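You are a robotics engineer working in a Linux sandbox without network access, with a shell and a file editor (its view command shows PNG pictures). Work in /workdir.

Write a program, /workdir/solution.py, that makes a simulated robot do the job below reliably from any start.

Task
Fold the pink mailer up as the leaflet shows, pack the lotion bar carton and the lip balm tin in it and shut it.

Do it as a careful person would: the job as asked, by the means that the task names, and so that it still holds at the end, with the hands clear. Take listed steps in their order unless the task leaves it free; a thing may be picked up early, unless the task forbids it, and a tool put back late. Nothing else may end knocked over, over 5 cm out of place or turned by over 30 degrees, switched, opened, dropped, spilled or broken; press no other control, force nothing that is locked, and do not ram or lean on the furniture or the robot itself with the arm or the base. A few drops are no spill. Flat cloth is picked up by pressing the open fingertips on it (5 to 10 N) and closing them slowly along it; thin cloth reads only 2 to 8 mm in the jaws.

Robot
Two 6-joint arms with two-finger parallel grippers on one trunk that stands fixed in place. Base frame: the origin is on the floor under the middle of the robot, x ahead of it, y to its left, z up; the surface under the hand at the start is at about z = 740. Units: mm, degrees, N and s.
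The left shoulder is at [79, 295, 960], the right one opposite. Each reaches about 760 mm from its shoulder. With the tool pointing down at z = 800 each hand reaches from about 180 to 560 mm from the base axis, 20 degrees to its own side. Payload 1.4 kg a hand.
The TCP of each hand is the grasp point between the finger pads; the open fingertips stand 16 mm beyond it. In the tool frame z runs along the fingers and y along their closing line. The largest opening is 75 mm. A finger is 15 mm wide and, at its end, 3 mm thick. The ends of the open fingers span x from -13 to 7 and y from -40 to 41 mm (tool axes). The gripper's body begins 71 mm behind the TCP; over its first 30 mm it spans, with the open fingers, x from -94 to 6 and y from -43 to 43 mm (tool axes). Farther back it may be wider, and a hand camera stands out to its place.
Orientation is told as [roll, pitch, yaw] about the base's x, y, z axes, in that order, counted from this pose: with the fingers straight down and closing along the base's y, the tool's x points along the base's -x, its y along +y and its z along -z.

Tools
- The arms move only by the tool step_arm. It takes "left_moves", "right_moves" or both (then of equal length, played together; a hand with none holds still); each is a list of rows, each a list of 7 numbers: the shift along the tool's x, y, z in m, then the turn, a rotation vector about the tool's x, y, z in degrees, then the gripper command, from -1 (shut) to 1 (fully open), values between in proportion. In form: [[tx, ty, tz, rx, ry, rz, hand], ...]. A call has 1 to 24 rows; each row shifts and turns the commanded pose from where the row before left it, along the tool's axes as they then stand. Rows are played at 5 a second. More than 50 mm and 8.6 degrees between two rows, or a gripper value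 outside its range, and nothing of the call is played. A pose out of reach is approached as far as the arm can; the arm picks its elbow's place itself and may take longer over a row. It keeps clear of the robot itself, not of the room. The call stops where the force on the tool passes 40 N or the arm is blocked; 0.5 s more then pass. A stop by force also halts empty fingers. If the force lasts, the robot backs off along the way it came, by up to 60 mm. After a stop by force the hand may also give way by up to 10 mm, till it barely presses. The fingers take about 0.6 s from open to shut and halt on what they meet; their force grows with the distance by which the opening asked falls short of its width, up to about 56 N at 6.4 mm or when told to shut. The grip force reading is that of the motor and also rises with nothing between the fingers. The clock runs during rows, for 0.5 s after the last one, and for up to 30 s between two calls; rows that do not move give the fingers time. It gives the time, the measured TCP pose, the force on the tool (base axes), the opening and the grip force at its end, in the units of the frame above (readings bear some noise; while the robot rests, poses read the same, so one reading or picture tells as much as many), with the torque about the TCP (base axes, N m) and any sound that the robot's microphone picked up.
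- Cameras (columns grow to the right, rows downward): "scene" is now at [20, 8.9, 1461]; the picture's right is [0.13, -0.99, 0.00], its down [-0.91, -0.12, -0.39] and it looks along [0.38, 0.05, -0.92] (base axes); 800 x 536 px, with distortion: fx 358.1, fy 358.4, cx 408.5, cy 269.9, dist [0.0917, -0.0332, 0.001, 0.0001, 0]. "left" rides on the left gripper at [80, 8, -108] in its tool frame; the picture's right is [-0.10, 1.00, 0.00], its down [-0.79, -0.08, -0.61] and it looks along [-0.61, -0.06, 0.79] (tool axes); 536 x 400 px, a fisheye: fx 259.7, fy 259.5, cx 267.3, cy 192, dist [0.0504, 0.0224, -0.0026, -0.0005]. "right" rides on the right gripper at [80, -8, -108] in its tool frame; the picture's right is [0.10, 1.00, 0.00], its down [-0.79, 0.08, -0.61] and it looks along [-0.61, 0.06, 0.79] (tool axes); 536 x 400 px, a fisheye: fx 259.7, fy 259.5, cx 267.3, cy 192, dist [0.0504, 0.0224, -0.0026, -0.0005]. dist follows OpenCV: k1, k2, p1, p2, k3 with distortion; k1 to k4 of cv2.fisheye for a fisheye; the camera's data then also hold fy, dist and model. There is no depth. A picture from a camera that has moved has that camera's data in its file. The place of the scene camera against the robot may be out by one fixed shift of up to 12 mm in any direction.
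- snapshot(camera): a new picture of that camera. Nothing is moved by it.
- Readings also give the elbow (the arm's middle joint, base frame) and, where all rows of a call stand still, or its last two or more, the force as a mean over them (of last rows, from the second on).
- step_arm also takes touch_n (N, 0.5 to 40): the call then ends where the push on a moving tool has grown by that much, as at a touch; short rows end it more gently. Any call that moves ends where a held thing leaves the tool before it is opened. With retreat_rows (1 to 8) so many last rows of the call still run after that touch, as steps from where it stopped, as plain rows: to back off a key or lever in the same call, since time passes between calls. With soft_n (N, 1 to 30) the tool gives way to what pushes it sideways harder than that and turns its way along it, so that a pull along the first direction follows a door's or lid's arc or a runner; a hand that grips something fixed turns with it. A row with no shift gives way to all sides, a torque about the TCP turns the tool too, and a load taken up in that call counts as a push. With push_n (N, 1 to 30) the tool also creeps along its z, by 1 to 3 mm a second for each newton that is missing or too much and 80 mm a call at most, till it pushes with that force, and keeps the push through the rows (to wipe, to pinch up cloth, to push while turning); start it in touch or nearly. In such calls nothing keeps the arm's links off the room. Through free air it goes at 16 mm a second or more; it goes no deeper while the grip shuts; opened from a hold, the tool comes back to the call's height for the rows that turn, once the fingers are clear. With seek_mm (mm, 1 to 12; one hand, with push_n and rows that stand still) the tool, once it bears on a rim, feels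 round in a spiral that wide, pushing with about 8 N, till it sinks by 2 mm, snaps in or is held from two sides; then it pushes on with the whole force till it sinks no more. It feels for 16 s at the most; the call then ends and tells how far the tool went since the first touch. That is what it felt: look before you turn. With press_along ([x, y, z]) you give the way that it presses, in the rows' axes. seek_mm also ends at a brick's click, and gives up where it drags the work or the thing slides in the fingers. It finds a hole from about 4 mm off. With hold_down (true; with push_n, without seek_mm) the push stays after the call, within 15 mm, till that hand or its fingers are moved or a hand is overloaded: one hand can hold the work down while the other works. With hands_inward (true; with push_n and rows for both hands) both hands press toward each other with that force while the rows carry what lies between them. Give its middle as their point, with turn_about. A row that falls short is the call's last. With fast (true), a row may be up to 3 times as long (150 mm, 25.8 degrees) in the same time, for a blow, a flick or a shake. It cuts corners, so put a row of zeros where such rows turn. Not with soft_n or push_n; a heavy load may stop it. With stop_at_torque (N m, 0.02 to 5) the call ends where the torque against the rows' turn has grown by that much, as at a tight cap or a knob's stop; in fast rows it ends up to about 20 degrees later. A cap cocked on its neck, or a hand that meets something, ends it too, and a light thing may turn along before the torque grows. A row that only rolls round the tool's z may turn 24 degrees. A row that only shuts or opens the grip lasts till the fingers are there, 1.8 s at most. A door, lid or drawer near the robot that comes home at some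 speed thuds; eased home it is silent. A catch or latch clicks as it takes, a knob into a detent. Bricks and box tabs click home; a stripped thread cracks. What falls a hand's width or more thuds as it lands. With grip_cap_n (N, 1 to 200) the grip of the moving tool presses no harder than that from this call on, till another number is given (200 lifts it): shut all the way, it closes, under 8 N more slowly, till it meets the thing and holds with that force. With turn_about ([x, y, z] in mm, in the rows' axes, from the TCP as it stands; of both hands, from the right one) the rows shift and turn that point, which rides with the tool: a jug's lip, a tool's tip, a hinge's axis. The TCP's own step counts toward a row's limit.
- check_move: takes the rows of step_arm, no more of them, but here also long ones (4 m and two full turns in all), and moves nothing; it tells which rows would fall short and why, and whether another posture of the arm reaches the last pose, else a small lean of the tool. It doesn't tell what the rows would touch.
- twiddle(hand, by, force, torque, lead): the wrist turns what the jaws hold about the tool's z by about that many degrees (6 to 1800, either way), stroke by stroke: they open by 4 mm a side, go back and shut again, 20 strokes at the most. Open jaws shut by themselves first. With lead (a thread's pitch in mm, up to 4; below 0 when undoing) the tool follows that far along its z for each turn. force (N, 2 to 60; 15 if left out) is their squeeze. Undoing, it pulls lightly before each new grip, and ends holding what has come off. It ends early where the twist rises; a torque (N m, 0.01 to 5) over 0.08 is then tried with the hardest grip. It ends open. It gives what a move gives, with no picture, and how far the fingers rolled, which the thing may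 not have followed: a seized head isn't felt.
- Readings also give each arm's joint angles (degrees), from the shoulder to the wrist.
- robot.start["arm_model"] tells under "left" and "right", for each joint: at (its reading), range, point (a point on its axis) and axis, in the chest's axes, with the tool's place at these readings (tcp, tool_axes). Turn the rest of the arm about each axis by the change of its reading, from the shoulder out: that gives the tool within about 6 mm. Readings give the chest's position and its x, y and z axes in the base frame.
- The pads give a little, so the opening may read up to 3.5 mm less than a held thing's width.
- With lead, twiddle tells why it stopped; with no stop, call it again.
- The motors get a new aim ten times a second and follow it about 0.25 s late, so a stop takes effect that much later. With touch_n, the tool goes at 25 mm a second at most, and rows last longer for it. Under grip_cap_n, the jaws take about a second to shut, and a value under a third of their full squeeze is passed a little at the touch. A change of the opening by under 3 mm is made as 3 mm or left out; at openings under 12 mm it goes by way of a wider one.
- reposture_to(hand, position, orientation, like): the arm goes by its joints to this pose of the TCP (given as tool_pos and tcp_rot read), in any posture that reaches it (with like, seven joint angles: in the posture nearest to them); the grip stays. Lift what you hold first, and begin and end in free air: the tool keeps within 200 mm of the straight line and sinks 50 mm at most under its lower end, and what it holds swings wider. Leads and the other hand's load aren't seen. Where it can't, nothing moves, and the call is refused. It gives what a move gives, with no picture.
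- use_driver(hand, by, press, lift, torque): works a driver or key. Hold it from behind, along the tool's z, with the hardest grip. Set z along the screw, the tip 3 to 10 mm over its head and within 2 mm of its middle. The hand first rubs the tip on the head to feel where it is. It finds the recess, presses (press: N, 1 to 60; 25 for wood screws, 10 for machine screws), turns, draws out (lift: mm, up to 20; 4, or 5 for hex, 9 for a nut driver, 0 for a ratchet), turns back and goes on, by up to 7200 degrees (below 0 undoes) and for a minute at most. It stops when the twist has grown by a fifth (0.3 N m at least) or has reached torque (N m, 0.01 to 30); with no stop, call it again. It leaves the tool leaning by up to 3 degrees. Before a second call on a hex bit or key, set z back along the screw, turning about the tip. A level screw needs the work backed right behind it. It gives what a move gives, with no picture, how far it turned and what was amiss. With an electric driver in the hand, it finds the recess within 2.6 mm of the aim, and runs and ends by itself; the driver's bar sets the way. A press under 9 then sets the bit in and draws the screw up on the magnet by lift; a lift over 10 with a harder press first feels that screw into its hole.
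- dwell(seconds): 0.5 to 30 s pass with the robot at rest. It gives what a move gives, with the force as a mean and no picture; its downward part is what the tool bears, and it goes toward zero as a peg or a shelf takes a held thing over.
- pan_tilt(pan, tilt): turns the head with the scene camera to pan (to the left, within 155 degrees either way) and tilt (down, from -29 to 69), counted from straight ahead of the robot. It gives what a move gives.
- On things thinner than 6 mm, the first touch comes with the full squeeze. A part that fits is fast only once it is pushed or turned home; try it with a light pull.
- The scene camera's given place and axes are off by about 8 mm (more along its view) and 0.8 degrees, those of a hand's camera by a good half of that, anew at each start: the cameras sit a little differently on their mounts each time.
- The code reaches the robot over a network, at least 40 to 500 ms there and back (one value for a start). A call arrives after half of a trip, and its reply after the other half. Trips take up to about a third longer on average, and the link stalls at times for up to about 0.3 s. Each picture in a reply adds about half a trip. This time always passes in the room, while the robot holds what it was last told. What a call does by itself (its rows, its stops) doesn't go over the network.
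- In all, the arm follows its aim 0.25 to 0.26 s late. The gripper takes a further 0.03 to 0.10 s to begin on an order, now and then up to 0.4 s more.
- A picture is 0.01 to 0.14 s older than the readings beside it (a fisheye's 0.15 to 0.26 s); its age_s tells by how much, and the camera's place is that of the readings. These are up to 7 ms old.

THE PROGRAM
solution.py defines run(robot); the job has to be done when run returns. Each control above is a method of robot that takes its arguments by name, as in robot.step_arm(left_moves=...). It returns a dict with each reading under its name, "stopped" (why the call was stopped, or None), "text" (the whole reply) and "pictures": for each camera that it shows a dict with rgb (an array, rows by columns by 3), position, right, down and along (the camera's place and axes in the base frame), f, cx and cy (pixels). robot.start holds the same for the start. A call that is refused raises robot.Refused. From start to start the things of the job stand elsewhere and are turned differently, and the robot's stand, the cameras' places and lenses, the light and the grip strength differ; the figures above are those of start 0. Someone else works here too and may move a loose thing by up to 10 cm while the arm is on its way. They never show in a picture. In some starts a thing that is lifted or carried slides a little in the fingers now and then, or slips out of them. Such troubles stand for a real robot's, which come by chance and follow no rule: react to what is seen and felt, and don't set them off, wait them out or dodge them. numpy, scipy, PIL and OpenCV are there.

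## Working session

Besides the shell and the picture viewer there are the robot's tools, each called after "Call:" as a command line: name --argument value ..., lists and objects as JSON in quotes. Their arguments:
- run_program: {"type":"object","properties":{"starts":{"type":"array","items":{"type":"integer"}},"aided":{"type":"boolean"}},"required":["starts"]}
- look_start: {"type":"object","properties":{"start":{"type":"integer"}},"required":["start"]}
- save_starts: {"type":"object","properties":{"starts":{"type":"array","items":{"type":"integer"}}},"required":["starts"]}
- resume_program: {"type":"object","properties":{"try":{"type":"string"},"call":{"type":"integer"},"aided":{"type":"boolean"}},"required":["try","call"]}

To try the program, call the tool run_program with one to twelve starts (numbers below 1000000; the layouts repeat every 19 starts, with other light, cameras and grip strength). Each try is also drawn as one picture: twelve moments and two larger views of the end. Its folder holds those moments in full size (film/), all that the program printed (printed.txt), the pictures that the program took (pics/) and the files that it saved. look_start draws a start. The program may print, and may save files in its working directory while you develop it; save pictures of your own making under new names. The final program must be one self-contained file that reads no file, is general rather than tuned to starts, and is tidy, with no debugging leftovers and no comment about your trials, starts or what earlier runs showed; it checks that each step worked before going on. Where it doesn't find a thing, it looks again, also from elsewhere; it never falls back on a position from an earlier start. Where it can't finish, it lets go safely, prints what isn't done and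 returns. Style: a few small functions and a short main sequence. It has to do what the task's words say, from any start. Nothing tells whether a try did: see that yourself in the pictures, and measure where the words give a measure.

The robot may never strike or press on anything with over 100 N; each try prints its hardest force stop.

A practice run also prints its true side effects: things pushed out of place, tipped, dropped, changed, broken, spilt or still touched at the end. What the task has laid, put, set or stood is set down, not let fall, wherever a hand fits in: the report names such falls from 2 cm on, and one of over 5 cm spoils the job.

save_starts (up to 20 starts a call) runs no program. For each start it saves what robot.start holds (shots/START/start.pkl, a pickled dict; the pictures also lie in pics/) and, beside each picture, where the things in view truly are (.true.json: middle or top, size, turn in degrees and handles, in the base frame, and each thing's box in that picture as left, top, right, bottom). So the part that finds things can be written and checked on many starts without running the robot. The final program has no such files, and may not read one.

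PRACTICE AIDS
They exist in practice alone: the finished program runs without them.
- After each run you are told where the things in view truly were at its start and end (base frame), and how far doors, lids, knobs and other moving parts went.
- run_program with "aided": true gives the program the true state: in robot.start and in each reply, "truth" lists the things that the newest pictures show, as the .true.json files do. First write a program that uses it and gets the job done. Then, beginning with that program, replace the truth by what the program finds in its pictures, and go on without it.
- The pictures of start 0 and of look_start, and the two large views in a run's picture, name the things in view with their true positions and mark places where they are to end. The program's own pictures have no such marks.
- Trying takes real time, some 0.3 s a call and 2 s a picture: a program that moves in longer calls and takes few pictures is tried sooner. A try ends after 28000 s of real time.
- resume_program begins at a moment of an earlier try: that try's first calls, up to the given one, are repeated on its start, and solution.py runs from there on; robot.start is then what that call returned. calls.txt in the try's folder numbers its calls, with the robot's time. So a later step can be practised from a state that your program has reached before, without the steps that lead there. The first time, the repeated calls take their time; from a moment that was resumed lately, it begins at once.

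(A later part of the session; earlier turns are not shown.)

```bash
cd /workdir; cat src/c_watch.py src/d_cal.py src/e_fold.py src/g2_items.py src/m_main.py
```

```text
# ---------------------------------------------------------------- watching the mailer

def rims():
    """Points along the outline of every panel: its number, the point, and the outward normal."""
    rows = []
    for k, (_, _, outline) in enumerate(PANELS.values()):
        corners = np.c_[outline, np.zeros(len(outline))]
        for a, b in zip(corners, np.roll(corners, -1, 0)):
            count = 1 + int(norm(b - a) / 5)
            rows += [(k, a + (b - a) * (i + 0.5) / count, np.cross(unit(b - a), [0, 0, 1])) for i in range(count)]
    return [np.array(column) for column in zip(*rows)]


def panel_map():
    """The flat blank in cells of half a millimetre, each with its panel's number."""
    cells = np.full((1200, 1200), 99, np.uint8)
    for k, (_, _, outline) in enumerate(PANELS.values()):
        cv2.fillPoly(cells, [np.int32(2 * np.array(outline) + 600.5)], k)
    return cells.T


RIM_PANELS, RIM_POINTS, RIM_NORMALS = rims()
PANEL_MAP = panel_map()


def placed(frames, panels, points):
    return np.einsum("nij,nj->ni", frames[panels, :3, :3], points) + frames[panels, :3, 3]


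def first_hits(frames, eye, points):
    """How far behind each point the ray through it first meets a panel; infinite if it meets none."""
    back = inv(frames)
    start, rays = back[:, None, :3, :3] @ eye + back[:, None, :3, 3], (points - eye) @ frames[:, :3, :3]
    t = -start[..., 2] / (rays[..., 2] + 1e-9)
    x, y = np.moveaxis(np.clip(2 * (start + t[..., None] * rays)[..., :2] + 600.5, 0, 1199).astype(int), -1, 0)
    met = PANEL_MAP[x, y] == np.arange(len(frames))[:, None]
    return (np.where(met, t, np.inf).min(0) - 1) * norm(points - eye, axis=1)


class Drawing:
    """How a view would show the rims of the panels, and which of them lie on the mailer's outline."""

    def __init__(self, view, box):
        frames, eye = box.frames(), view.camera[:3, 3]
        points = placed(frames, RIM_PANELS, RIM_POINTS)
        outward, faces = placed(frames, RIM_PANELS, RIM_POINTS + RIM_NORMALS) - points, frames[RIM_PANELS, :3, 2]
        along = np.cross(faces, outward)
        aside = unit(np.cross(along, points - eye))
        aside *= np.sign((aside * outward).sum(1))[:, None]
        self.points = RIM_POINTS + np.outer(np.tanh(5 * (aside * faces).sum(1)), [0, 0, 1.2])  # the card's thickness
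        at = placed(frames, RIM_PANELS, self.points)
        self.view, self.pixels = view, view.project(at)
        step = view.project(at + along) - self.pixels
        self.across, self.length = unit(step[:, ::-1] * [1, -1]), 5 * norm(step, axis=1)
        self.across *= np.sign((self.across * (view.project(at + aside) - self.pixels)).sum(1))[:, None]
        beside, farther = (first_hits(frames, eye, points + d * aside) for d in (2, 5))
        self.outline = np.isinf(beside) & np.isinf(farther)
        self.inner = (beside > 8) & (farther > 8) & ~self.outline

    def agreement(self):
        """Pink pixels that are covered, less bare ones, and a reward for inner edges that the picture shows."""
        cover = np.zeros(self.view.card.shape, np.uint8)
        for k in range(len(PANELS)):
            cv2.fillPoly(cover, [np.int32(self.pixels[RIM_PANELS == k] * 16)], 1, shift=4)
        lines = self.pixels[self.inner, None] + self.across[self.inner, None] * np.array([[-2.3], [-0.7], [1.3]])
        pink, light = sample(self.view.pink, lines), sample(self.view.light, lines)
        contrast = np.tanh((np.ptp(pink, axis=1) / 0.08) ** 2 + (np.ptp(np.log(light + 10), axis=1) / 0.25) ** 2)
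        on_card = np.clip(sample(self.view.card, lines)[:, ::2].min(1) * 3, 0, 1)
        return self.view.card[cover > 0].sum() + 5 * np.nansum((contrast - 0.4) * on_card * self.length[self.inner])

    def edges(self, reach):
        """Where the picture shows the outline: panels, their points, the pixels, and the edge's normals there."""
        k = np.flatnonzero(self.outline)
        pixels, seen = find_edges(self.view, self.pixels[k], self.across[k], reach)
        return RIM_PANELS[k[seen]], self.points[k[seen]], pixels[seen], self.across[k[seen]]


def find_edges(view, pixels, across, reach):
    """Along these short lines, where pink card ends and something light begins, and whether it does."""
    steps = np.arange(-reach - 3, reach + 3.1, 0.5)
    lines = pixels[:, None] + across[:, None] * steps[:, None]
    pink, card = sample(view.pink, lines), sample(view.card, lines)
    drop = np.nan_to_num((pink[:, 3:-9] - pink[:, 9:-3]) * (card[:, :-12] > 0) * (card[:, 12:] < -0.2))
    best = (drop / (1 + (steps[6:-6] / reach) ** 2)).argmax(1)
    weights = np.maximum(drop - 0.5 * drop.max(1)[:, None], 0) * (abs(np.arange(drop.shape[1]) - best[:, None]) < 6)
    return pixels + across * (weights @ steps[6:-6] / (weights.sum(1) + 1e-9))[:, None], drop.max(1) > 0.035


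def fit_outline(views, box, loose, reaches):
    """Fit the mailer's place, the loose creases ({name: how loose}) and the hand cameras to the outline."""
    spread = np.r_[20, 20, 10, list(loose.values()), np.concatenate([view.spread for view in views])]

    def state(x):
        for view, errors in zip(views, x[3 + len(loose):].reshape(-1, 6)):
            view.camera = view.given @ twist(errors)
        return box.bent({name: box.angles[name] + d for name, d in zip(loose, x[3:])}, box.place @ slide(x))

    def misses(x):
        frames = state(x).frames()
        pixels = np.concatenate([edge_misses(view, (placed(frames, *found[:2]), *found[2:]), None)
                                 for view, found in zip(views, edges)])
        scale = max(0.7, reach / 4)
        return np.r_[0.5 * scale * np.sign(pixels) * np.sqrt(np.log1p((pixels / scale) ** 2)), x / spread]
    x = np.r_[np.zeros(3 + len(loose)), np.concatenate([untwist(inv(view.given) @ view.camera) for view in views])]
    for reach in reaches:
        edges = [Drawing(view, state(x)).edges(reach) for view in views]
        x = least_squares(misses, x, x_scale=spread, method="lm", max_nfev=4 * len(x)).x
    return state(x)


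def likeliest(views, boxes):
    return max(boxes, key=lambda box: sum(Drawing(view, box).agreement() for view in views))


def fit_mailer(views, box, creases):
    """The mailer as the views show it, or None. These creases may be anywhere, the others about where they were."""
    loose = {name: 6 for name, angle in box.angles.items() if abs(angle) > 3 and name not in box.locked}
    loose.update(dict.fromkeys(creases, 20))
    for step in (16, 6, 3):
        before = box
        for axis in np.diag([1, 1, 0.25])[[0, 1, 2, 0]]:
            box = likeliest(views, [box.bent({}, box.place @ slide(k * step * axis)) for k in range(-6, 7)])
        for name in creases:
            box = likeliest(views, [box] + [box.bent({name: angle}) for angle in range(*crease_range(name), 6)])
        box = fit_outline(views, box, loose, (14, 7, 3))
        if step < 16 and max(abs(box.angles[name] - before.angles[name]) for name in PANELS) < 3:
            break
    drawings = [Drawing(view, box) for view in views]
    shown = sum((abs(sample(d.view.card, d.pixels + 3 * d.across))[d.outline] > 0.2).sum() for d in drawings)
    box.fit = sum(len(d.edges(1.5)[0]) for d in drawings) / (shown + 20)  # DEV
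    return box if sum(len(d.edges(1.5)[0]) for d in drawings) > 0.5 * (shown + 20) else None


def crease_range(name):
    return (-42, 130) if "ear" in name or "wing" in name or name == "tuck" else (-24, 91) if name == "lid" else (0, 103)


def watch(body, box, *creases, hands=()):
    """Update the mailer from the scene camera and these hands' cameras; the named creases may have gone far."""
    for scene in body.glances():
        seen = fit_mailer([scene] + [body.look(side) for side in hands], box, creases)
        if seen:
            box.place, box.angles = seen.place, seen.angles
            return
        creases = [name for name in list(PANELS)[1:] if name in creases or name not in box.locked]
    raise Failed("the mailer was not seen")


# ---------------------------------------------------------------- getting ready

def parked(side):
    return pose([300, 400 * SIDE[side], 930], DOWN)


def hand(heading=0.0, lean=0.0, roll=0.0):
    """Tool axes: the fingers lean from straight down toward the heading and are rolled about themselves."""
    return rot(z=heading) @ rot(y=-lean) @ rot(z=roll) @ DOWN


def locate_blank(body):
    """Find the flat blank with the scene camera, and correct that camera by it."""
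    for view in body.glances():
        blank = find_blank(view)
        given = view.camera
        if blank is not None and lock_on_blank(view, blank, (6, 4, 3)):
            body.head = body.head @ inv(given) @ view.camera
            log("blank", untwist(blank))  # DEV
            return blank
    raise Failed("the flat mailer was not found")


# Poses that take the left hand through its working postures: fingertips' place and height, heading, lean, roll.
SURVEY = [((420, 160, 130), -40, 10, 0), ((440, 180, 70), -80, 35, -10), ((400, 140, 60), -90, 40, 60),
          ((470, 90, 70), -90, 25, 85), ((430, 100, 110), -50, 0, 50), ((450, 0, 70), 20, 20, -30),
          ((400, -40, 90), -45, 25, -25), ((360, 10, 60), -60, 0, -50), ((350, 70, 70), -20, 30, -65),
          ((410, 50, 120), -75, 15, 0), ((480, 120, 60), -30, 20, 20), ((420, 90, 60), -130, 20, 80)]


def survey(body, side):
    """Pictures from a hand's camera, each with the arm's joint angles and the way that they went."""
    arm, shots, rests = body[side], [], []
    for (x, y, z), *axes in SURVEY:
        body.move(**{side: Way(mirrored(side, pose([x, y, TABLE + z], hand(*axes))), 75)}, speed=35, rest=3)
        rests.append((arm.q - inverse(side, arm.sent), arm.way * arm.usual_friction(arm.q), abs(arm.way) == 1))
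        shots.append((body.look(side), arm.q, arm.loaded_way()))
    body.move(**{side: Way(parked(side))}, speed=40, rest=0)
    lag, friction, valid = map(np.array, zip(*rests))
    for j in range(6):
        def misses(x):
            return np.r_[((x[0] - x[1] * friction[:, j] - lag[:, j]) * valid[:, j]), 0.5 * x[0], 0.3 * (x[1] - 1)]
        arm.droop[j], arm.drag[j] = least_squares(misses, [0, 1], loss="soft_l1", f_scale=0.15).x
    return shots


def calibrate(arm, shots, blank):
    """Learn an arm's errors from its camera's views of the flat blank."""
    ends = finger_end_pixels([view for view, _, _ in shots], arm.mount)
    for reaches in ((40, 25, 15, 8, 4, 3), (12, 6, 4, 3)):
        good = []
        for view, q, way in shots:
            view.camera = arm.true_tool(q, way, arm.errors) @ arm.mount @ twist(arm.errors[10:16])
            edges = lock_on_blank(view, blank, reaches)
            if edges:
                good.append((view, [part[abs(edge_misses(view, edges, None)) < 1] for part in edges], q, way))
        while len(good) >= 4:
            errors, misfits = fit_errors(arm, good, ends)
            log(arm.side, np.round(misfits * 100).astype(int))  # DEV
            if misfits.max() < 1.2:
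                arm.errors = errors
                break
            good.pop(misfits.argmax())
    if len(good) < 6:
        raise Failed("the %s hand's camera did not see the mailer well enough" % arm.side)
    log(arm.side, arm.errors, arm.droop, arm.drag)  # DEV
    arm.goal = arm.where()


def fit_errors(arm, shots, ends):
    """The errors that fit the views best, and by how many pixels each view is then off."""
    def view_misses(errors):
        mount = arm.mount @ twist(errors[10:16])
        return [edge_misses(view, edges, arm.true_tool(q, way, errors) @ mount) for view, edges, q, way in shots]

    def misses(errors):
        fingers = shots[0][0].project(FINGER_ENDS, arm.mount @ twist(errors[10:16])) - ends
        return np.r_[0.35 * np.concatenate(view_misses(errors)), (errors - arm.USUAL) / arm.SPREAD, 3 * fingers.ravel()]
    errors = least_squares(misses, arm.errors, x_scale=arm.SPREAD, max_nfev=12).x
    return errors, np.array([np.median(abs(part)) for part in view_misses(errors)])


def get_ready(body):
    """Find the mailer and measure both arms against it; a survey counts only if the mailer lay still."""
    for side in SIDE:
        body.reposture(side, parked(side))
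    blank = locate_blank(body)
    for side in SIDE:
        for _ in range(3):
            shots, now = survey(body, side), locate_blank(body)
            if norm(untwist(inv(blank) @ now)) < 2.5:
                break
            blank = now
        calibrate(body[side], shots, blank)
    return Mailer(blank)


# ---------------------------------------------------------------- folding

STIFFNESS = np.array([0.09, 0.12, 0.18])  # N that are added for each mm by which a hand trails


def hold(body, side, box, point, R, opening, force, spread=0):
    """Press the mailer's base on the table with both fingertips."""
    def at(z, wider=0, press=0):
        return box.way(side, "base", (*point, z), R, opening + wider, (0, 0, -press))
    body.move(**{side: [at(75), at(10), at(9, spread)]}, speed=30, rest=0)
    body.move(**{side: [at(2, spread), at(2, spread, force)]}, speed=4)


def let_go(body, side, rise=80):
    arm = body[side]
    body.move(**{side: [Way(arm.goal), Way(pose([0, 0, rise]) @ arm.goal)]}, rest=0)


def sweep(body, side, box, panel, table, push=0.0, step=15):
    """Push a panel round its crease with a fingertip. The table's rows give, as for the left hand:
    the crease's angle, the most force, the fingertip's place on the panel, the hand's axes, the opening."""
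    arm = body[side]
    angles = [row[0] for row in table]
    crease = np.r_[PANELS[panel][1], 0]

    def at(angle, push):
        k = min(np.searchsorted(angles, angle, "right"), len(table) - 1)
        a, b = (box.bent({panel: angle}).touch(side, panel, *row[2:]) for row in table[k - 1:k + 1])
        way = a.toward(b, (angle - angles[k - 1]) / (angles[k] - angles[k - 1]))
        most = np.interp(angle, angles, [row[1] for row in table])
        way.force[:3] = box.bent({panel: angle}).frame(panel)[:3, 2] * min(push, most)
        way.box = box.bent({panel: angle})  # DEV
        return way

    angle = angles[0]
    for _ in range(int((angles[-1] - angles[0]) / step) + 8):
        aim = min(angle + step, angles[-1])
        body.move(**{side: at(aim, push)}, speed=6)
        frame = box.bent({panel: aim}).frame(panel)
        lag = frame[:3, 2] @ (arm.goal - arm.where())[:3, 3]
        radius = (np.array(table[-1][2]) * [1, SIDE[side], 0] - crease) @ unit(crease)
        stuck = atan2(lag, radius) > 0.75 * step
        gain = norm(STIFFNESS * frame[:3, 2]) * (2 if aim == angles[-1] else 1.2 if stuck or lag < 0 else 0.8)
        angle, push = max(angles[0], aim - atan2(lag, radius)), max(0, norm(arm.force) + gain * lag)
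        tell(body, "  sweep %d %d f %.1f" % (aim, angle, norm(arm.force)), frame, side)  # DEV
        if angle > angles[-1] - 4:
            return
    if angle < angles[-1] - 9:
        shot(body, "stuck", ("scene", "left", "right"), box.place)  # DEV
        raise Failed("the %s did not fold" % panel)


def lead(body, side, ways, most=5):
    """Lead a hand through waypoints against the card's spring, pushing harder where it trails."""
    extra = np.zeros(3)
    for way in ways:
        for _ in range(3):
            step = Way(way.tip, way.opening, way.force[:3] + extra)
            step.box = getattr(way, "box", None)  # DEV
            body.move(**{side: step}, speed=5)
            lag = body[side].lag()
            tell(body, "  lead %s" % extra, pose([440, 0, 740]), side)  # DEV
            if norm(lag) < 4:
                break
            extra = np.clip(extra + lag * STIFFNESS, -most, most)
        if norm(lag) > 14:
            raise Failed("the %s hand is held up" % side)


# ---------------------------------------------------------------- finding the items

def marks(colour, levels, least, most):
    """Poses, in cells of this map, of the compact patches that have a fitting size at one of the levels."""
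    for level in levels:
        mask = cv2.morphologyEx(np.uint8(colour.T > level).copy(), cv2.MORPH_OPEN, np.ones((4, 4)))
        mask = cv2.morphologyEx(mask, cv2.MORPH_CLOSE, np.ones((7, 7)))
        for patch in cv2.findContours(mask, cv2.RETR_LIST, cv2.CHAIN_APPROX_SIMPLE)[0]:
            size, m = np.sort(cv2.minAreaRect(patch)[1]), cv2.moments(cv2.convexHull(patch))
            if (size >= least).all() and (size <= most).all() and -cv2.contourArea(patch, True) > 0.6 * size.prod():
                turn = rot(z=atan2(2 * m["mu11"], m["mu20"] - m["mu02"]) / 2)
                yield pose([m["m10"] / m["m00"] - 1, m["m01"] / m["m00"] - 1, 0], turn)


def colour_maps(view, height):
    """Red, green and blue over the table in cells of a millimetre, and the pose of the first cell."""
    image, grid = top_view(view, height, x=(150, 760), y=(-560, 560), step=1.0)
    return (*np.moveaxis(image * view.white.mean() / view.white, -1, 0), pose([*grid[0, 0, :2], TABLE]))


def around(colour, place):
    return cv2.getRectSubPix(colour, (15, 15), (place[1, 3], place[0, 3])).mean()


def spot_carton(view):
    """Pose of the carton, by the green stripe along its cream top, or None."""
    r, g, b, origin = colour_maps(view, TABLE + 19)
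    cream = (g - b - abs(r - g) / 2) / (g + 25)
    for stripe in marks((g - r) / (g + 25), (0.03, 0.045, 0.07, 0.1, 0.14, 0.2), (6, 48), (19, 86)):
        left, right = (around(cream, stripe @ pose([0, y, 0])) for y in (24, -24))
        if abs(left - right) > 0.004:
            return origin @ stripe @ pose([0, 17.5 * np.sign(left - right), 0])


def spot_tin(view):
    """Pose of the tin, by its round orange label, or None."""
    r, g, b, origin = colour_maps(view, TABLE + 17)
    for label in marks((r + g - 2 * b) / (r + 25), np.arange(0.14, 0.55, 0.035), (33, 36), (46, 50)):
        if around((g - b) / (r + 25), label) > 0.015 and around((r - g) / (r + 25), label) > 0.12:
            return origin @ pose(label[:3, 3])


ITEMS = {"left": ("lotion bar carton", spot_carton), "right": ("lip balm tin", spot_tin)}


def find_item(body, side):
    """Pose of this side's item: from the scene camera, or else from the hand's camera at several places."""
    def hand_views():
        for x, y in ((400, 380), (500, 300), (380, 200), (350, 60)):
            body.move(**{side: Way(pose([x, y * SIDE[side], TABLE + 150], hand(0, 10)), 75)}, rest=2)
            yield body.look(side)
    name, spot = ITEMS[side]
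    body.move(**{side: Way(parked(side), 75)}, speed=35)
    for view in chain(body.glances(), hand_views()):
        item = spot(view)
        if item is not None:
            return item
    raise Failed("the %s was not found" % name)


# ---------------------------------------------------------------- the job

def withdraw(body):
    """Set down or let go whatever the hands hold, and draw them back the way that they point."""
    for side, arm in sorted(body.arms.items(), key=lambda entry: -entry[1].reading[2, 3]):
        if has_item(arm):
            aside = pose(beside(side))
            height = 15 if abs(arm.goal[1, 3]) > 170 else 80
            body.move(**{side: [with_item(pose([*arm.goal[:2, 3], TABLE]), height), with_item(aside, height)]}, speed=15)
            put(body, side, aside)
        here = arm.where()
        body.cap_grip(side, 200)
        if norm((here - stand_by(side).tip)[:3, 3]) > 30:
            body.move(**{side: Way(here, min(75, arm.width + 14 * (arm.width > 1)))})
            out = pose([0, 0, 10]) @ here @ pose([0, 0, -70])
            above = pose([0, 0, max(0, TABLE + 130 - out[2, 3])]) @ out
            body.move(**{side: [Way(T) for T in (out, above) if arm.ease(T) > 2] + [stand_by(side)]}, speed=15)


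def attempt(body, action, *args):
    """Do an action; if it goes wrong, get the hands clear for another try."""
    try:
        action(*args)
    except (Failed, body.robot.Refused) as trouble:
        print("Trouble:", trouble)
        withdraw(body)


def fold(body, box, action, side, least):
    """Repeat an action till the cameras show these creases at rest beyond their least angles."""
    for _ in range(4):
        attempt(body, action, body, side, box)
        body.move(**{each: stand_by(each) for each in SIDE})
        watch(body, box, *least, hands=SIDE)
        short = [name for name in least if box.angles[name] < least[name]]
        if not short:
            return
    raise Failed("not folded: " + ", ".join(short))


def fold_long_walls(body, box):
    for side in SIDE:
        make_room(body, side, box)
    side = "left" if rotvec(box.place)[2] >= 0 else "right"
    fold(body, box, raise_back, side, {"back": 76, "front": 15})
    fold(body, box, stand_front, OTHER[side], {"front": 73})


def fold_all_ears(body, box):
    for side in SIDE:
        fold(body, box, fold_ears, side, {"back": 50, "front": 50, side + " back ear": 72, side + " front ear": 72})


def fold_side_walls(body, box):
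    for side in SIDE:
        fold(body, box, close_side, side, {side + " outer": 80, side + " top": 0, side + " inner": 0})
        box.lock(side)


def pack_items(body, box):
    for side in SIDE:
        pack(body, side, box)


def shut(body, box):
    fold(body, box, fold_flaps, "right", {"tuck": 50, "left wing": 90, "right wing": 90})
    fold(body, box, close_lid, "right", {"lid": 78})


STEPS = [fold_long_walls, fold_all_ears, fold_side_walls, pack_items, shut]
```

```bash
cd /workdir; cat src/f_walls.py src/g_sides.py
```

```text
def ahead(tilt, lean):
    """Axes of a left hand that closes along y: leaning ahead, and tilted with the fingertips inward."""
    return rot(x=-tilt) @ hand(0, lean)


def inward(pitch, lean):
    """Axes of a left hand that closes along x: leaning inward, and pitched with the fingertips to the front."""
    return rot(y=pitch) @ hand(-90, lean)


def stand_by(side):
    """Where a hand waits, with its camera on the mailer."""
    return Mailer(WORK).way(side, "base", (-20, 205, 195), inward(-10, 46), 75)


def lift_lid(body, side, box, press=8):
    """Take the flat lid up by pressing a pad on the wing's far edge, so that the back crease gives."""
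    arm, out = body[side], rot(z=21)

    def at(gap, z, back=0, press=0, lift=0):
        point = np.array([200, 95, z]) + gap * out[:, 0]
        force = rot(y=-back) @ out @ [-press, 0, lift]
        return box.bent({"back": back}).touch(side, "lid", point, out @ inward(6 - back / 3, lean), 50, force)
    for lean in (25, 30, 35, 40):
        if arm.ease(at(12, 45).tip) > 15:
            break
    body.move(**{side: [at(12, 45), at(9, 8)]})
    body.settle(side)
    body.move(**{side: [at(9, 0), at(9, 0, lift=-4)]}, speed=3)
    z = -arm.lag()[2]
    body.move(**{side: [at(9, z, lift=-3), at(0, z, 0, 2, -3), at(0, z, 0, press, -2)]}, speed=3)
    tell(body, "in %d" % lean, box.place, side)  # DEV
    body.move(**{side: [at(0, z, back, press, 1.5) for back in (5, 10, 15, 20)]}, speed=8, rest=0)
    tell(body, "up20", box.place, side)  # DEV
    body.move(**{side: [at(0, z, back, 0.8 * press, 1) for back in (30, 40, 48)]}, speed=10)
    tell(body, "up42", box.place, side)  # DEV
    body.move(**{side: [at(0, z, 32, 3), at(0, z, 22), at(12, z, 22), at(12, 30, 22)]}, speed=15, rest=0)
    tell(body, "off", box.place, side)  # DEV
    box.angles["back"] = 12


def lid_way(box, back, lid=0, place=None, force=(0, 0, 0)):
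    """The waypoint of the hand that grips the lid."""
    way = Way(box.bent({"back": back, "lid": lid}, place).frame("lid") @ box.grip, 0, force)
    way.box = box.bent({"back": back, "lid": lid}, place)  # DEV
    return way


def take_lid(body, side, box):
    """Get a finger under the side of the raised tuck flap, stand the lid up and grip it."""
    def at(back, point, R, push=0):
        return box.bent({"back": back}).touch(side, "lid", point, R, 55, rot(y=-back) @ [0, 0, push])
    for lean in (10, 20, 30, 35):
        if body[side].ease(at(15, (236, 92, 20), ahead(35, lean)).tip) > 15:
            break
    rest = box.angles["back"]
    path = [(back, (x, y, z), rot(y=-back) @ ahead(tilt, turn)) for back, x, y, z, tilt, turn in (
        (18, 237, 55, -12, 58, lean - 10), (35, 232, 52, -12, 68, lean - 28), (50, 222, 50, -10, 76, -22),
        (66, 202, 50, -7, 83, -32), (82, 180, 52, -4, 88, -38)) if back > min(rest, 81)]
    if rest < 18:
        entry = [at(15, (236, 92, 20), ahead(35, lean)), at(0, (236, 88, 5), ahead(48, lean)), at(0, (238, 58, 5), ahead(52, lean))]
    else:
        entry = [at(rest, (230, y, z), path[0][2]) for y, z in ((160, -5), (100, -20), (55, -22))]
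    body.move(**{side: entry[:2]})
    body.settle(side, within=2)
    body.move(**{side: entry[2]}, speed=10, rest=0)
    tell(body, "under %d" % lean, box.place, side)  # DEV
    body.move(**{side: [at(*row, 1.5) for row in path]}, speed=14, rest=0)
    tell(body, "raised", box.place, side)  # DEV
    box.grip = mirrored(side, pose([182, 50, 0], ahead(90, -38)))
    body.move(**{side: lid_way(box, 78, 8)}, speed=6, rest=3)
    x, y, z = (inv(box.frame("base")) @ body[side].where())[:3, 3]
    box.grip[:2, 3] = 51.6 + np.hypot(x - 51.6, z), y
    box.angles.update(back=76, lid=8)
    tell(body, "gripped", box.place, side)  # DEV


def carry(body, side, box, place, back, lid):
    """Slide the mailer over the table by its lid."""
    if body[side].width < 1:
        raise Failed("the lid is not in the fingers")
    stops = [between(box.place, place, t) for t in (0, 0.33, 0.67, 1)]
    body.move(**{side: [lid_way(box, back, lid, stop) for stop in stops]}, speed=12)
    box.place = place
    box.angles.update(back=back, lid=lid)
    tell(body, "carried", box.place, side)  # DEV


def pin_front(body, side, box):
    hold(body, side, box, (-72, 40), inward(-22, 28), 0, 22)


def unpin(body, side):
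    let_go(body, side, 35)
    body.move(**{side: Way(pose([0, 170 * SIDE[side], 40]) @ body[side].goal)}, speed=35, rest=0)


def break_front(body, side, box):
    """While the other hand pins the front wall, lift the base by the lid, so that the front crease gives."""
    def at(angle, lift):
        crease = pose([-51.6, 0, 1.5])
        place = box.place @ crease @ pose(R=rot(y=-angle)) @ inv(crease)
        return lid_way(box, 90 - angle / 5, -17 - angle / 8, place, (0, 0, lift))
    pin_front(body, OTHER[side], box)
    body.move(**{side: [at(angle, 2) for angle in (13, 25, 35, 50, 64)]}, speed=10)
    tell(body, "F65", box.place, side)  # DEV
    body.move(**{side: [at(angle, 0) for angle in (50, 35, 25)]}, speed=15, rest=0)
    unpin(body, OTHER[side])
    body.move(**{side: [at(13, 0), lid_way(box, 95, -13)]}, speed=12)
    box.angles["front"] = 23
    tell(body, "down", box.place, side)  # DEV


def stand_back(body, side, box, goal=155):
    """Bend the back wall far over by the gripped lid, so that it stays upright; the other hand pins the mailer."""
    def at(back, lid, force, torque):
        wall, way = box.bent({"back": back}).frame("back"), lid_way(box, back, lid)
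        force = box.place[:3, :3] @ [force[0], 0, force[1]]
        lever = apply(wall, [112.7, box.grip[1, 3], 0]) - way.tip[:3, 3]
        way.force = np.r_[force, np.cross(lever, force) + torque * wall[:3, 1]]
        return way

    def thumb(back, push, above=0):
        way = box.bent({"back": back, "lid": 128 - back}).touch(other, "back", (105, 62, -3), inward(8, 34), 0, (-push / 4, 0, -push))
        way.tip[2, 3] += above
        return way
    other = OTHER[side]
    pin_front(body, OTHER[side], box)
    body.move(**{side: [at(90, -3, (-4, 0), 100), at(105, -14, (-6.5, -2), 200), at(120, -30, (-6, -4), 200),
                        at(132, -42, (-5, -6), 200)]}, speed=6)
    tell(body, "B132", box.place, side)  # DEV
    body.move(**{side: at(134, -30, (0, -6), 0)})
    unpin(body, OTHER[side])
    tell(body, "alone", box.place, side)  # DEV
    body.move(**{side: at(145, -15, (0, -12), -120)}, speed=6)
    tell(body, "B145", box.place, side)  # DEV
    body.move(**{other: [thumb(145, 0, 70), thumb(145, 0, 12)]})
    body.move(**{other: thumb(145, 3)}, speed=4)
    for push in (8, 11, 13, 15, 17, 19, 21):
        back = min(goal, 145 + 0.7 * push)
        body.move(**{side: at(back, 128 - back, (0, -6), 0), other: thumb(back, push)}, speed=4, rest=2)
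        x, _, z = (inv(box.frame("base")) @ body[other].where())[:3, 3]
        tell(body, "back %d f %.1f" % (atan2(z, x - 51.6) + 7, push), box.place, side, other)  # DEV
        if atan2(z, x - 51.6) + 7 > goal - 1.5:
            break
    body.move(**{side: at(146, -20, (0, -6), 0), other: [thumb(150, 0), thumb(145, 0, 70)]}, rest=0)
    body.move(**{other: box.way(other, "base", (-20, 230, 110), inward(0, 30))}, speed=35, rest=0)
    tell(body, "B146", box.place, side)  # DEV
    body.move(**{side: [at(135, -20, (0, -3), 0)] + [lid_way(box, *row) for row in ((120, -18), (105, -18), (95, -13))]}, speed=8)
    box.angles.update({"back": 97, "lid": -15, "left back ear": -28, "right back ear": -28})
    tell(body, "B87", box.place, side)  # DEV


def release_lid(body, side):
    goal = body[side].goal
    body.move(**{side: [Way(goal, 40), Way(pose([0, 100 * SIDE[side], 10]) @ goal)]}, speed=15, rest=0)


def fetch_lid(body, side, box):
    """Get a grip on the lid while the other hand holds the base."""
    other, before = OTHER[side], box.place
    hold(body, other, box, (-12, 30), hand(-65, 33), 75, 23)
    watch(body, box)
    if norm(untwist(inv(before) @ box.place)) > 10:
        raise Failed("the mailer was moved")
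    if box.angles["back"] < 5:
        lift_lid(body, side, box)
        watch(body, box, "back", hands=[side])
    if box.angles["back"] < 5:
        raise Failed("the lid did not come up")
    take_lid(body, side, box)
    let_go(body, other, 40)
    body.move(**{other: Way(parked(other))}, speed=35)


def raise_back(body, side, box):
    """Holding the mailer by its lid, bring it between the arms, stand the back wall up and loosen the front wall."""
    before = dict(box.angles)
    fetch_lid(body, side, box)
    carry(body, side, box, flat_place(box), 75, 10)
    if before["back"] < 76:
        watch(body, box)
        stand_back(body, side, box)
    if before["front"] < 15:
        watch(body, box)
        break_front(body, side, box)
    carry(body, side, box, WORK, 95, -13)
    release_lid(body, side)


FRONT_SWEEP = [(angle, 7 if angle < 140 else 14, (x, -55, -3), inward(pitch, 38), 0)
               for angle, x, pitch in ((18, -108, -30), (45, -100, -30), (100, -96, -25), (135, -96, -25), (147, -96, -25))]


def stand_front(body, side, box):
    """Bend the front wall far over, so that it stays upright."""
    hold(body, OTHER[side], box, (0, 160), inward(0, 32), 60, 23)
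    R = FRONT_SWEEP[0][3]
    body.move(**{side: box.way(side, "base", (-125, -55, 60), R, 0)}, rest=0)
    body.move(**{side: box.way(side, "base", (-118, -55, 12), R, 0)}, speed=9)
    body.settle(side, within=2)
    tell(body, "before F", box.place, side)  # DEV
    sweep(body, side, box, "front", FRONT_SWEEP)
    tell(body, "F146", box.place, side)  # DEV
    back = [box.bent({"front": a}).touch(side, "front", *FRONT_SWEEP[-1][2:]) for a in (120, 95, 70)]
    body.move(**{side: back + [Way(pose([-10, 0, 70]) @ back[-1].tip)]}, rest=0)
    box.angles.update({"front": 85, "left front ear": -8, "right front ear": -8})
    tell(body, "F free", box.place, side)  # DEV
    let_go(body, OTHER[side])


def front_way(side, box, front=87, up=28, opening=0, press=0, place=None):
    """The waypoint of a hand that holds the front wall from above."""
    R = rot(y=-90) @ inward(0, 26)
    return box.bent({"front": front}, place).way(side, "front", (-51.6 - up, 58, 0), R, opening, (0, 0, -press))


def take_front(body, side, box):
    front = box.angles["front"]
    body.move(**{side: front_way(side, box, front, 95, 40)})
    body.move(**{side: front_way(side, box, front, 28, 40)}, speed=15)
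    body.settle(side, within=1)
    body.move(**{side: front_way(side, box, front)}, rest=3)
    body.move(**{side: [front_way(side, box, front, press=14), front_way(side, box, press=14)]}, speed=4)
    box.angles["front"] = 87
    tell(body, "F held", box.place, side)  # DEV


def release_front(body, side, box):
    path = [front_way(side, box), front_way(side, box, 85, 28, 30), front_way(side, box, 85, 100, 30)]
    body.move(**{side: path + [stand_by(side)]}, speed=15, rest=0)


# For each ear, along its way: its angle, the fingertips' distance from its crease, the hand's pitch, lean and roll.
EAR_WAYS = {"back": [(-25, 37, -30, 58, 18), (0, 35, -22, 56, 16), (40, 33, -10, 50, 8), (100, 33, 0, 45, 0),
                     (135, 31, -12, 45, 0), (173, 31, -22, 45, 0)],
            "front": [(-10, 32, -25, 45, 0), (20, 33, -22, 45, 0), (50, 35, -15, 45, 0), (100, 34, 0, 45, 0),
                      (135, 31, 6, 45, 0), (176, 31, 14, 45, 0)]}


def fold_ear(body, side, box, wall):
    """Turn an ear far into the box, so that it stays in line with the side."""
    ear, (x, gap) = "%s %s ear" % (side, wall), {"back": (76, 54), "front": (-76, 32)}[wall]
    rows = [(angle, 6.5, (x, 85 + radius, -3), inward(pitch, lean) @ rot(z=roll), 0)
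            for angle, radius, pitch, lean, roll in EAR_WAYS[wall]]
    path = [box.touch(side, wall, point, *rows[0][3:])
            for point in ((1.5 * x, 175, -0.8 * gap), (x, 152, -gap), (x, 122, -gap), (x, 121, -0.55 * gap))]
    for way in path:
        way.tip[2, 3] = max(way.tip[2, 3], TABLE + 29)
    body.move(**{side: path[:2]})
    body.settle(side, within=2)
    tell(body, wall + " ear start", box.place, side)  # DEV
    body.move(**{side: path[2:]}, speed=8, rest=0)
    tell(body, wall + " ear in", box.place, side)  # DEV
    sweep(body, side, box.bent({wall: 76}), ear, rows, push=1.5, step=22)
    tell(body, wall + " ear", box.place, side)  # DEV
    back = [box.bent({wall: 76, ear: row[0]}).touch(side, ear, *row[2:]) for row in rows[-2:1:-1]]
    body.move(**{side: back + [box.way(side, "base", (0, 125, 30), inward(-10, 45))]}, speed=8, rest=0)
    box.angles[ear] = 88


def fold_ears(body, side, box):
    """Fold both ears of one side; the other hand's fingers hold the base and spread the long walls."""
    hold(body, OTHER[side], box, (7, 47), inward(-6, 26), 44, 20, spread=22)
    walls = [wall for wall in EAR_WAYS if box.angles["%s %s ear" % (side, wall)] < 72]
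    watch(body, box, hands=[side])
    for wall in walls:
        fold_ear(body, side, box, wall)
    body.move(**{side: stand_by(side)}, rest=0)
    let_go(body, OTHER[side], 90)


def raise_lid(body, side, box):
    """Nudge the lid forward from behind, so that it and the back wall come to rest upright."""
    def at(back, lid, y=50):
        return box.bent({"back": back, "lid": lid}).touch(side, "lid", (232, y, -12), hand(-68, 65), 0)
    back, lid = box.angles["back"] - 9, box.angles["lid"]
    body.move(**{side: [at(back + 10, lid, 170), at(back, lid, 115), at(back, lid)]}, rest=0)
    tell(body, "behind lid", box.place, side)  # DEV
    body.move(**{side: [at(back + 15, lid), at(85, -10), at(92, -2)]}, speed=15)
    tell(body, "lid pushed", box.place, side)  # DEV
    body.move(**{side: [at(78, -10), at(78, -10, 150)]}, speed=12, rest=0)
    box.angles.update(back=85, lid=-4)


def tip_up(body, side, box):
    """Lift one side of the mailer by the front wall, which the other hand holds."""
    other = OTHER[side]
    edge = pose([0, (215 if box.angles[other + " outer"] < 45 else 105) * SIDE[other], 0])
    lifted = box.place @ edge @ pose(R=rot(x=7 * SIDE[side])) @ inv(edge)
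    body.move(**{other: [front_way(other, box), front_way(other, box, place=lifted)]}, speed=4)


def push_wall_up(body, side, box):
    """Stand a side wall that has sprung back upright with the outer finger."""
    wall = side + " outer"
    rest = box.angles[wall]
    path = [box.bent({wall: angle}).touch(side, wall, (-4, y, z), ahead(tilt, 20), 60)
            for angle, y, z, tilt in ((rest, 190, -30, 45), (rest, 142, -15, 50), (70, 140, -3, 44), (90, 140, -3, 35))]
    body.move(**{side: path[:2]}, rest=0)
    body.move(**{side: path[2:]}, speed=6)


def roll_wall(body, side, box):
    """Raise a side wall and roll its inner half over the ears."""
    other = OTHER[side]

    def at(angles, r, z, tilt, opening, push=0):
        bent = box.bent({side + " " + name: angle for name, angle in zip(("outer", "top", "inner"), angles)})
        way = bent.touch(side, side + " inner", (-4, 156.2 + r, z), ahead(tilt, 20), opening)
        way.force[:3] = push * bent.frame(side + " inner")[:3, 2]
        return way
    stages = ROLL
    if box.angles[side + " outer"] < 20:
        tip_up(body, side, box)
        body.move(**{side: [at((0, 0, 0), 78, 85, 40, 0), at((0, 0, 0), 78, 30, 52, 0), at((0, 0, 0), 44, 20, 55, 0)]}, rest=0)
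        tell(body, "under", box.place, side)  # DEV
        body.move(**{other: [front_way(other, box), front_way(other, box, press=14)]}, speed=8)
        tell(body, "lowered", box.place, side, other)  # DEV
    else:
        stages = ROLL[2:]
        push_wall_up(body, side, box)
    for stage in stages:
        body.move(**{side: [at(angles, r, -2, tilt, -opening, push) for angles, r, tilt, opening, push in stage]}, speed=5, rest=2)
        tell(body, "roll %s" % (stage[-1],), box.place, side)  # DEV
    box.angles.update({side + " outer": 88, side + " top": 98, side + " inner": 45})


# Angles of the three creases, the inner finger's distance from the last one, the hand's tilt and opening, the push.
ROLL = [[((15, 5, 3), 45, 55, 0, 1), ((30, 5, 3), 44, 52, 0, 1), ((50, 8, 3), 42, 45, 0, 1)],
        [((70, 12, 3), 40, 40, 15, 0.3), ((90, 15, 5), 40, 35, 45, 1), ((90, 35, 10), 35, 33, 55, 1.5), ((90, 55, 10), 25, 33, 55, 1)],
        [((90, 70, 8), 20, 32, 36, 1.5), ((90, 90, 8), 17, 27, 28, 3), ((90, 90, 15), 17, 24, 27, 5)],
        [((90, 90, 25), 17, 21, 26, 6), ((90, 90, 45), 20, 14, 25, 5)],
        [((90, 90, 60), 27, 4, 25, 3)]]


def lock_wall(body, side, box):
    """Pinch the rolled wall lightly and press it down with the palm till its tab clicks into the base."""
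    def at(x, z, lean, opening, press=0):
        return box.way(side, "base", (x, 85, z), hand(0, lean), opening, (0, 0, -press))
    body.move(**{side: [at(4, 36, 28, 30), at(24, 21, 47, 30)]}, speed=6)
    tell(body, "low", box.place, side)  # DEV
    body.cap_grip(side, 30)
    body.sounds = ""
    for opening, x, z in ((24, 24, 19), (17, 22, 24), (13, 20, 28)):
        body.move(**{side: at(x, z, 47, opening)}, speed=2, rest=2)
        tell(body, "pinch %d" % opening, box.place, side)  # DEV
    for press, opening in ((7, 8.5), (10, 7), (12, 5), (13, 3), (13, 3)):
        body.move(**{side: at(25, 11, 47, 13.5, press)}, speed=3, rest=2)
        tell(body, "press %d" % press, box.place, side)  # DEV
        if body.sounds:
            break
        body.move(**{side: at(25, 11, 47, opening, press)}, rest=4)
        tell(body, "squeeze %d" % opening, box.place, side)  # DEV
    body.cap_grip(side, 200)
    body.move(**{side: [at(25, 14, 47, 18), at(25, 20, 45, 40), at(0, 85, 30, 40)]}, speed=15, rest=0)
    box.angles.update({side + " outer": 90, side + " top": 86, side + " inner": 94})
    tell(body, "locked", box.place, side)  # DEV


def close_side(body, side, box):
    """With both long walls upright, roll a side wall over its ears and lock it."""
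    take_front(body, OTHER[side], box)
    watch(body, box, hands=[side])
    if box.angles["back"] < 85:
        raise_lid(body, side, box)
        body.move(**{side: stand_by(side)})
        watch(body, box, "back", "lid", hands=[side])
    if box.angles["back"] < 78:
        raise Failed("the back wall does not stand")
    before = body[OTHER[side]].where()
    roll_wall(body, side, box)
    box.place = pose((body[OTHER[side]].where() - before)[:3, 3] * [1, 1, 0]) @ box.place
    log("ROLLED", (body[OTHER[side]].where() - before)[:3, 3], body.robot.truth and diff(box, true_mailer(body), []))  # DEV
    lock_wall(body, side, box)
    body.move(**{side: stand_by(side)})
    release_front(body, OTHER[side], box)
```

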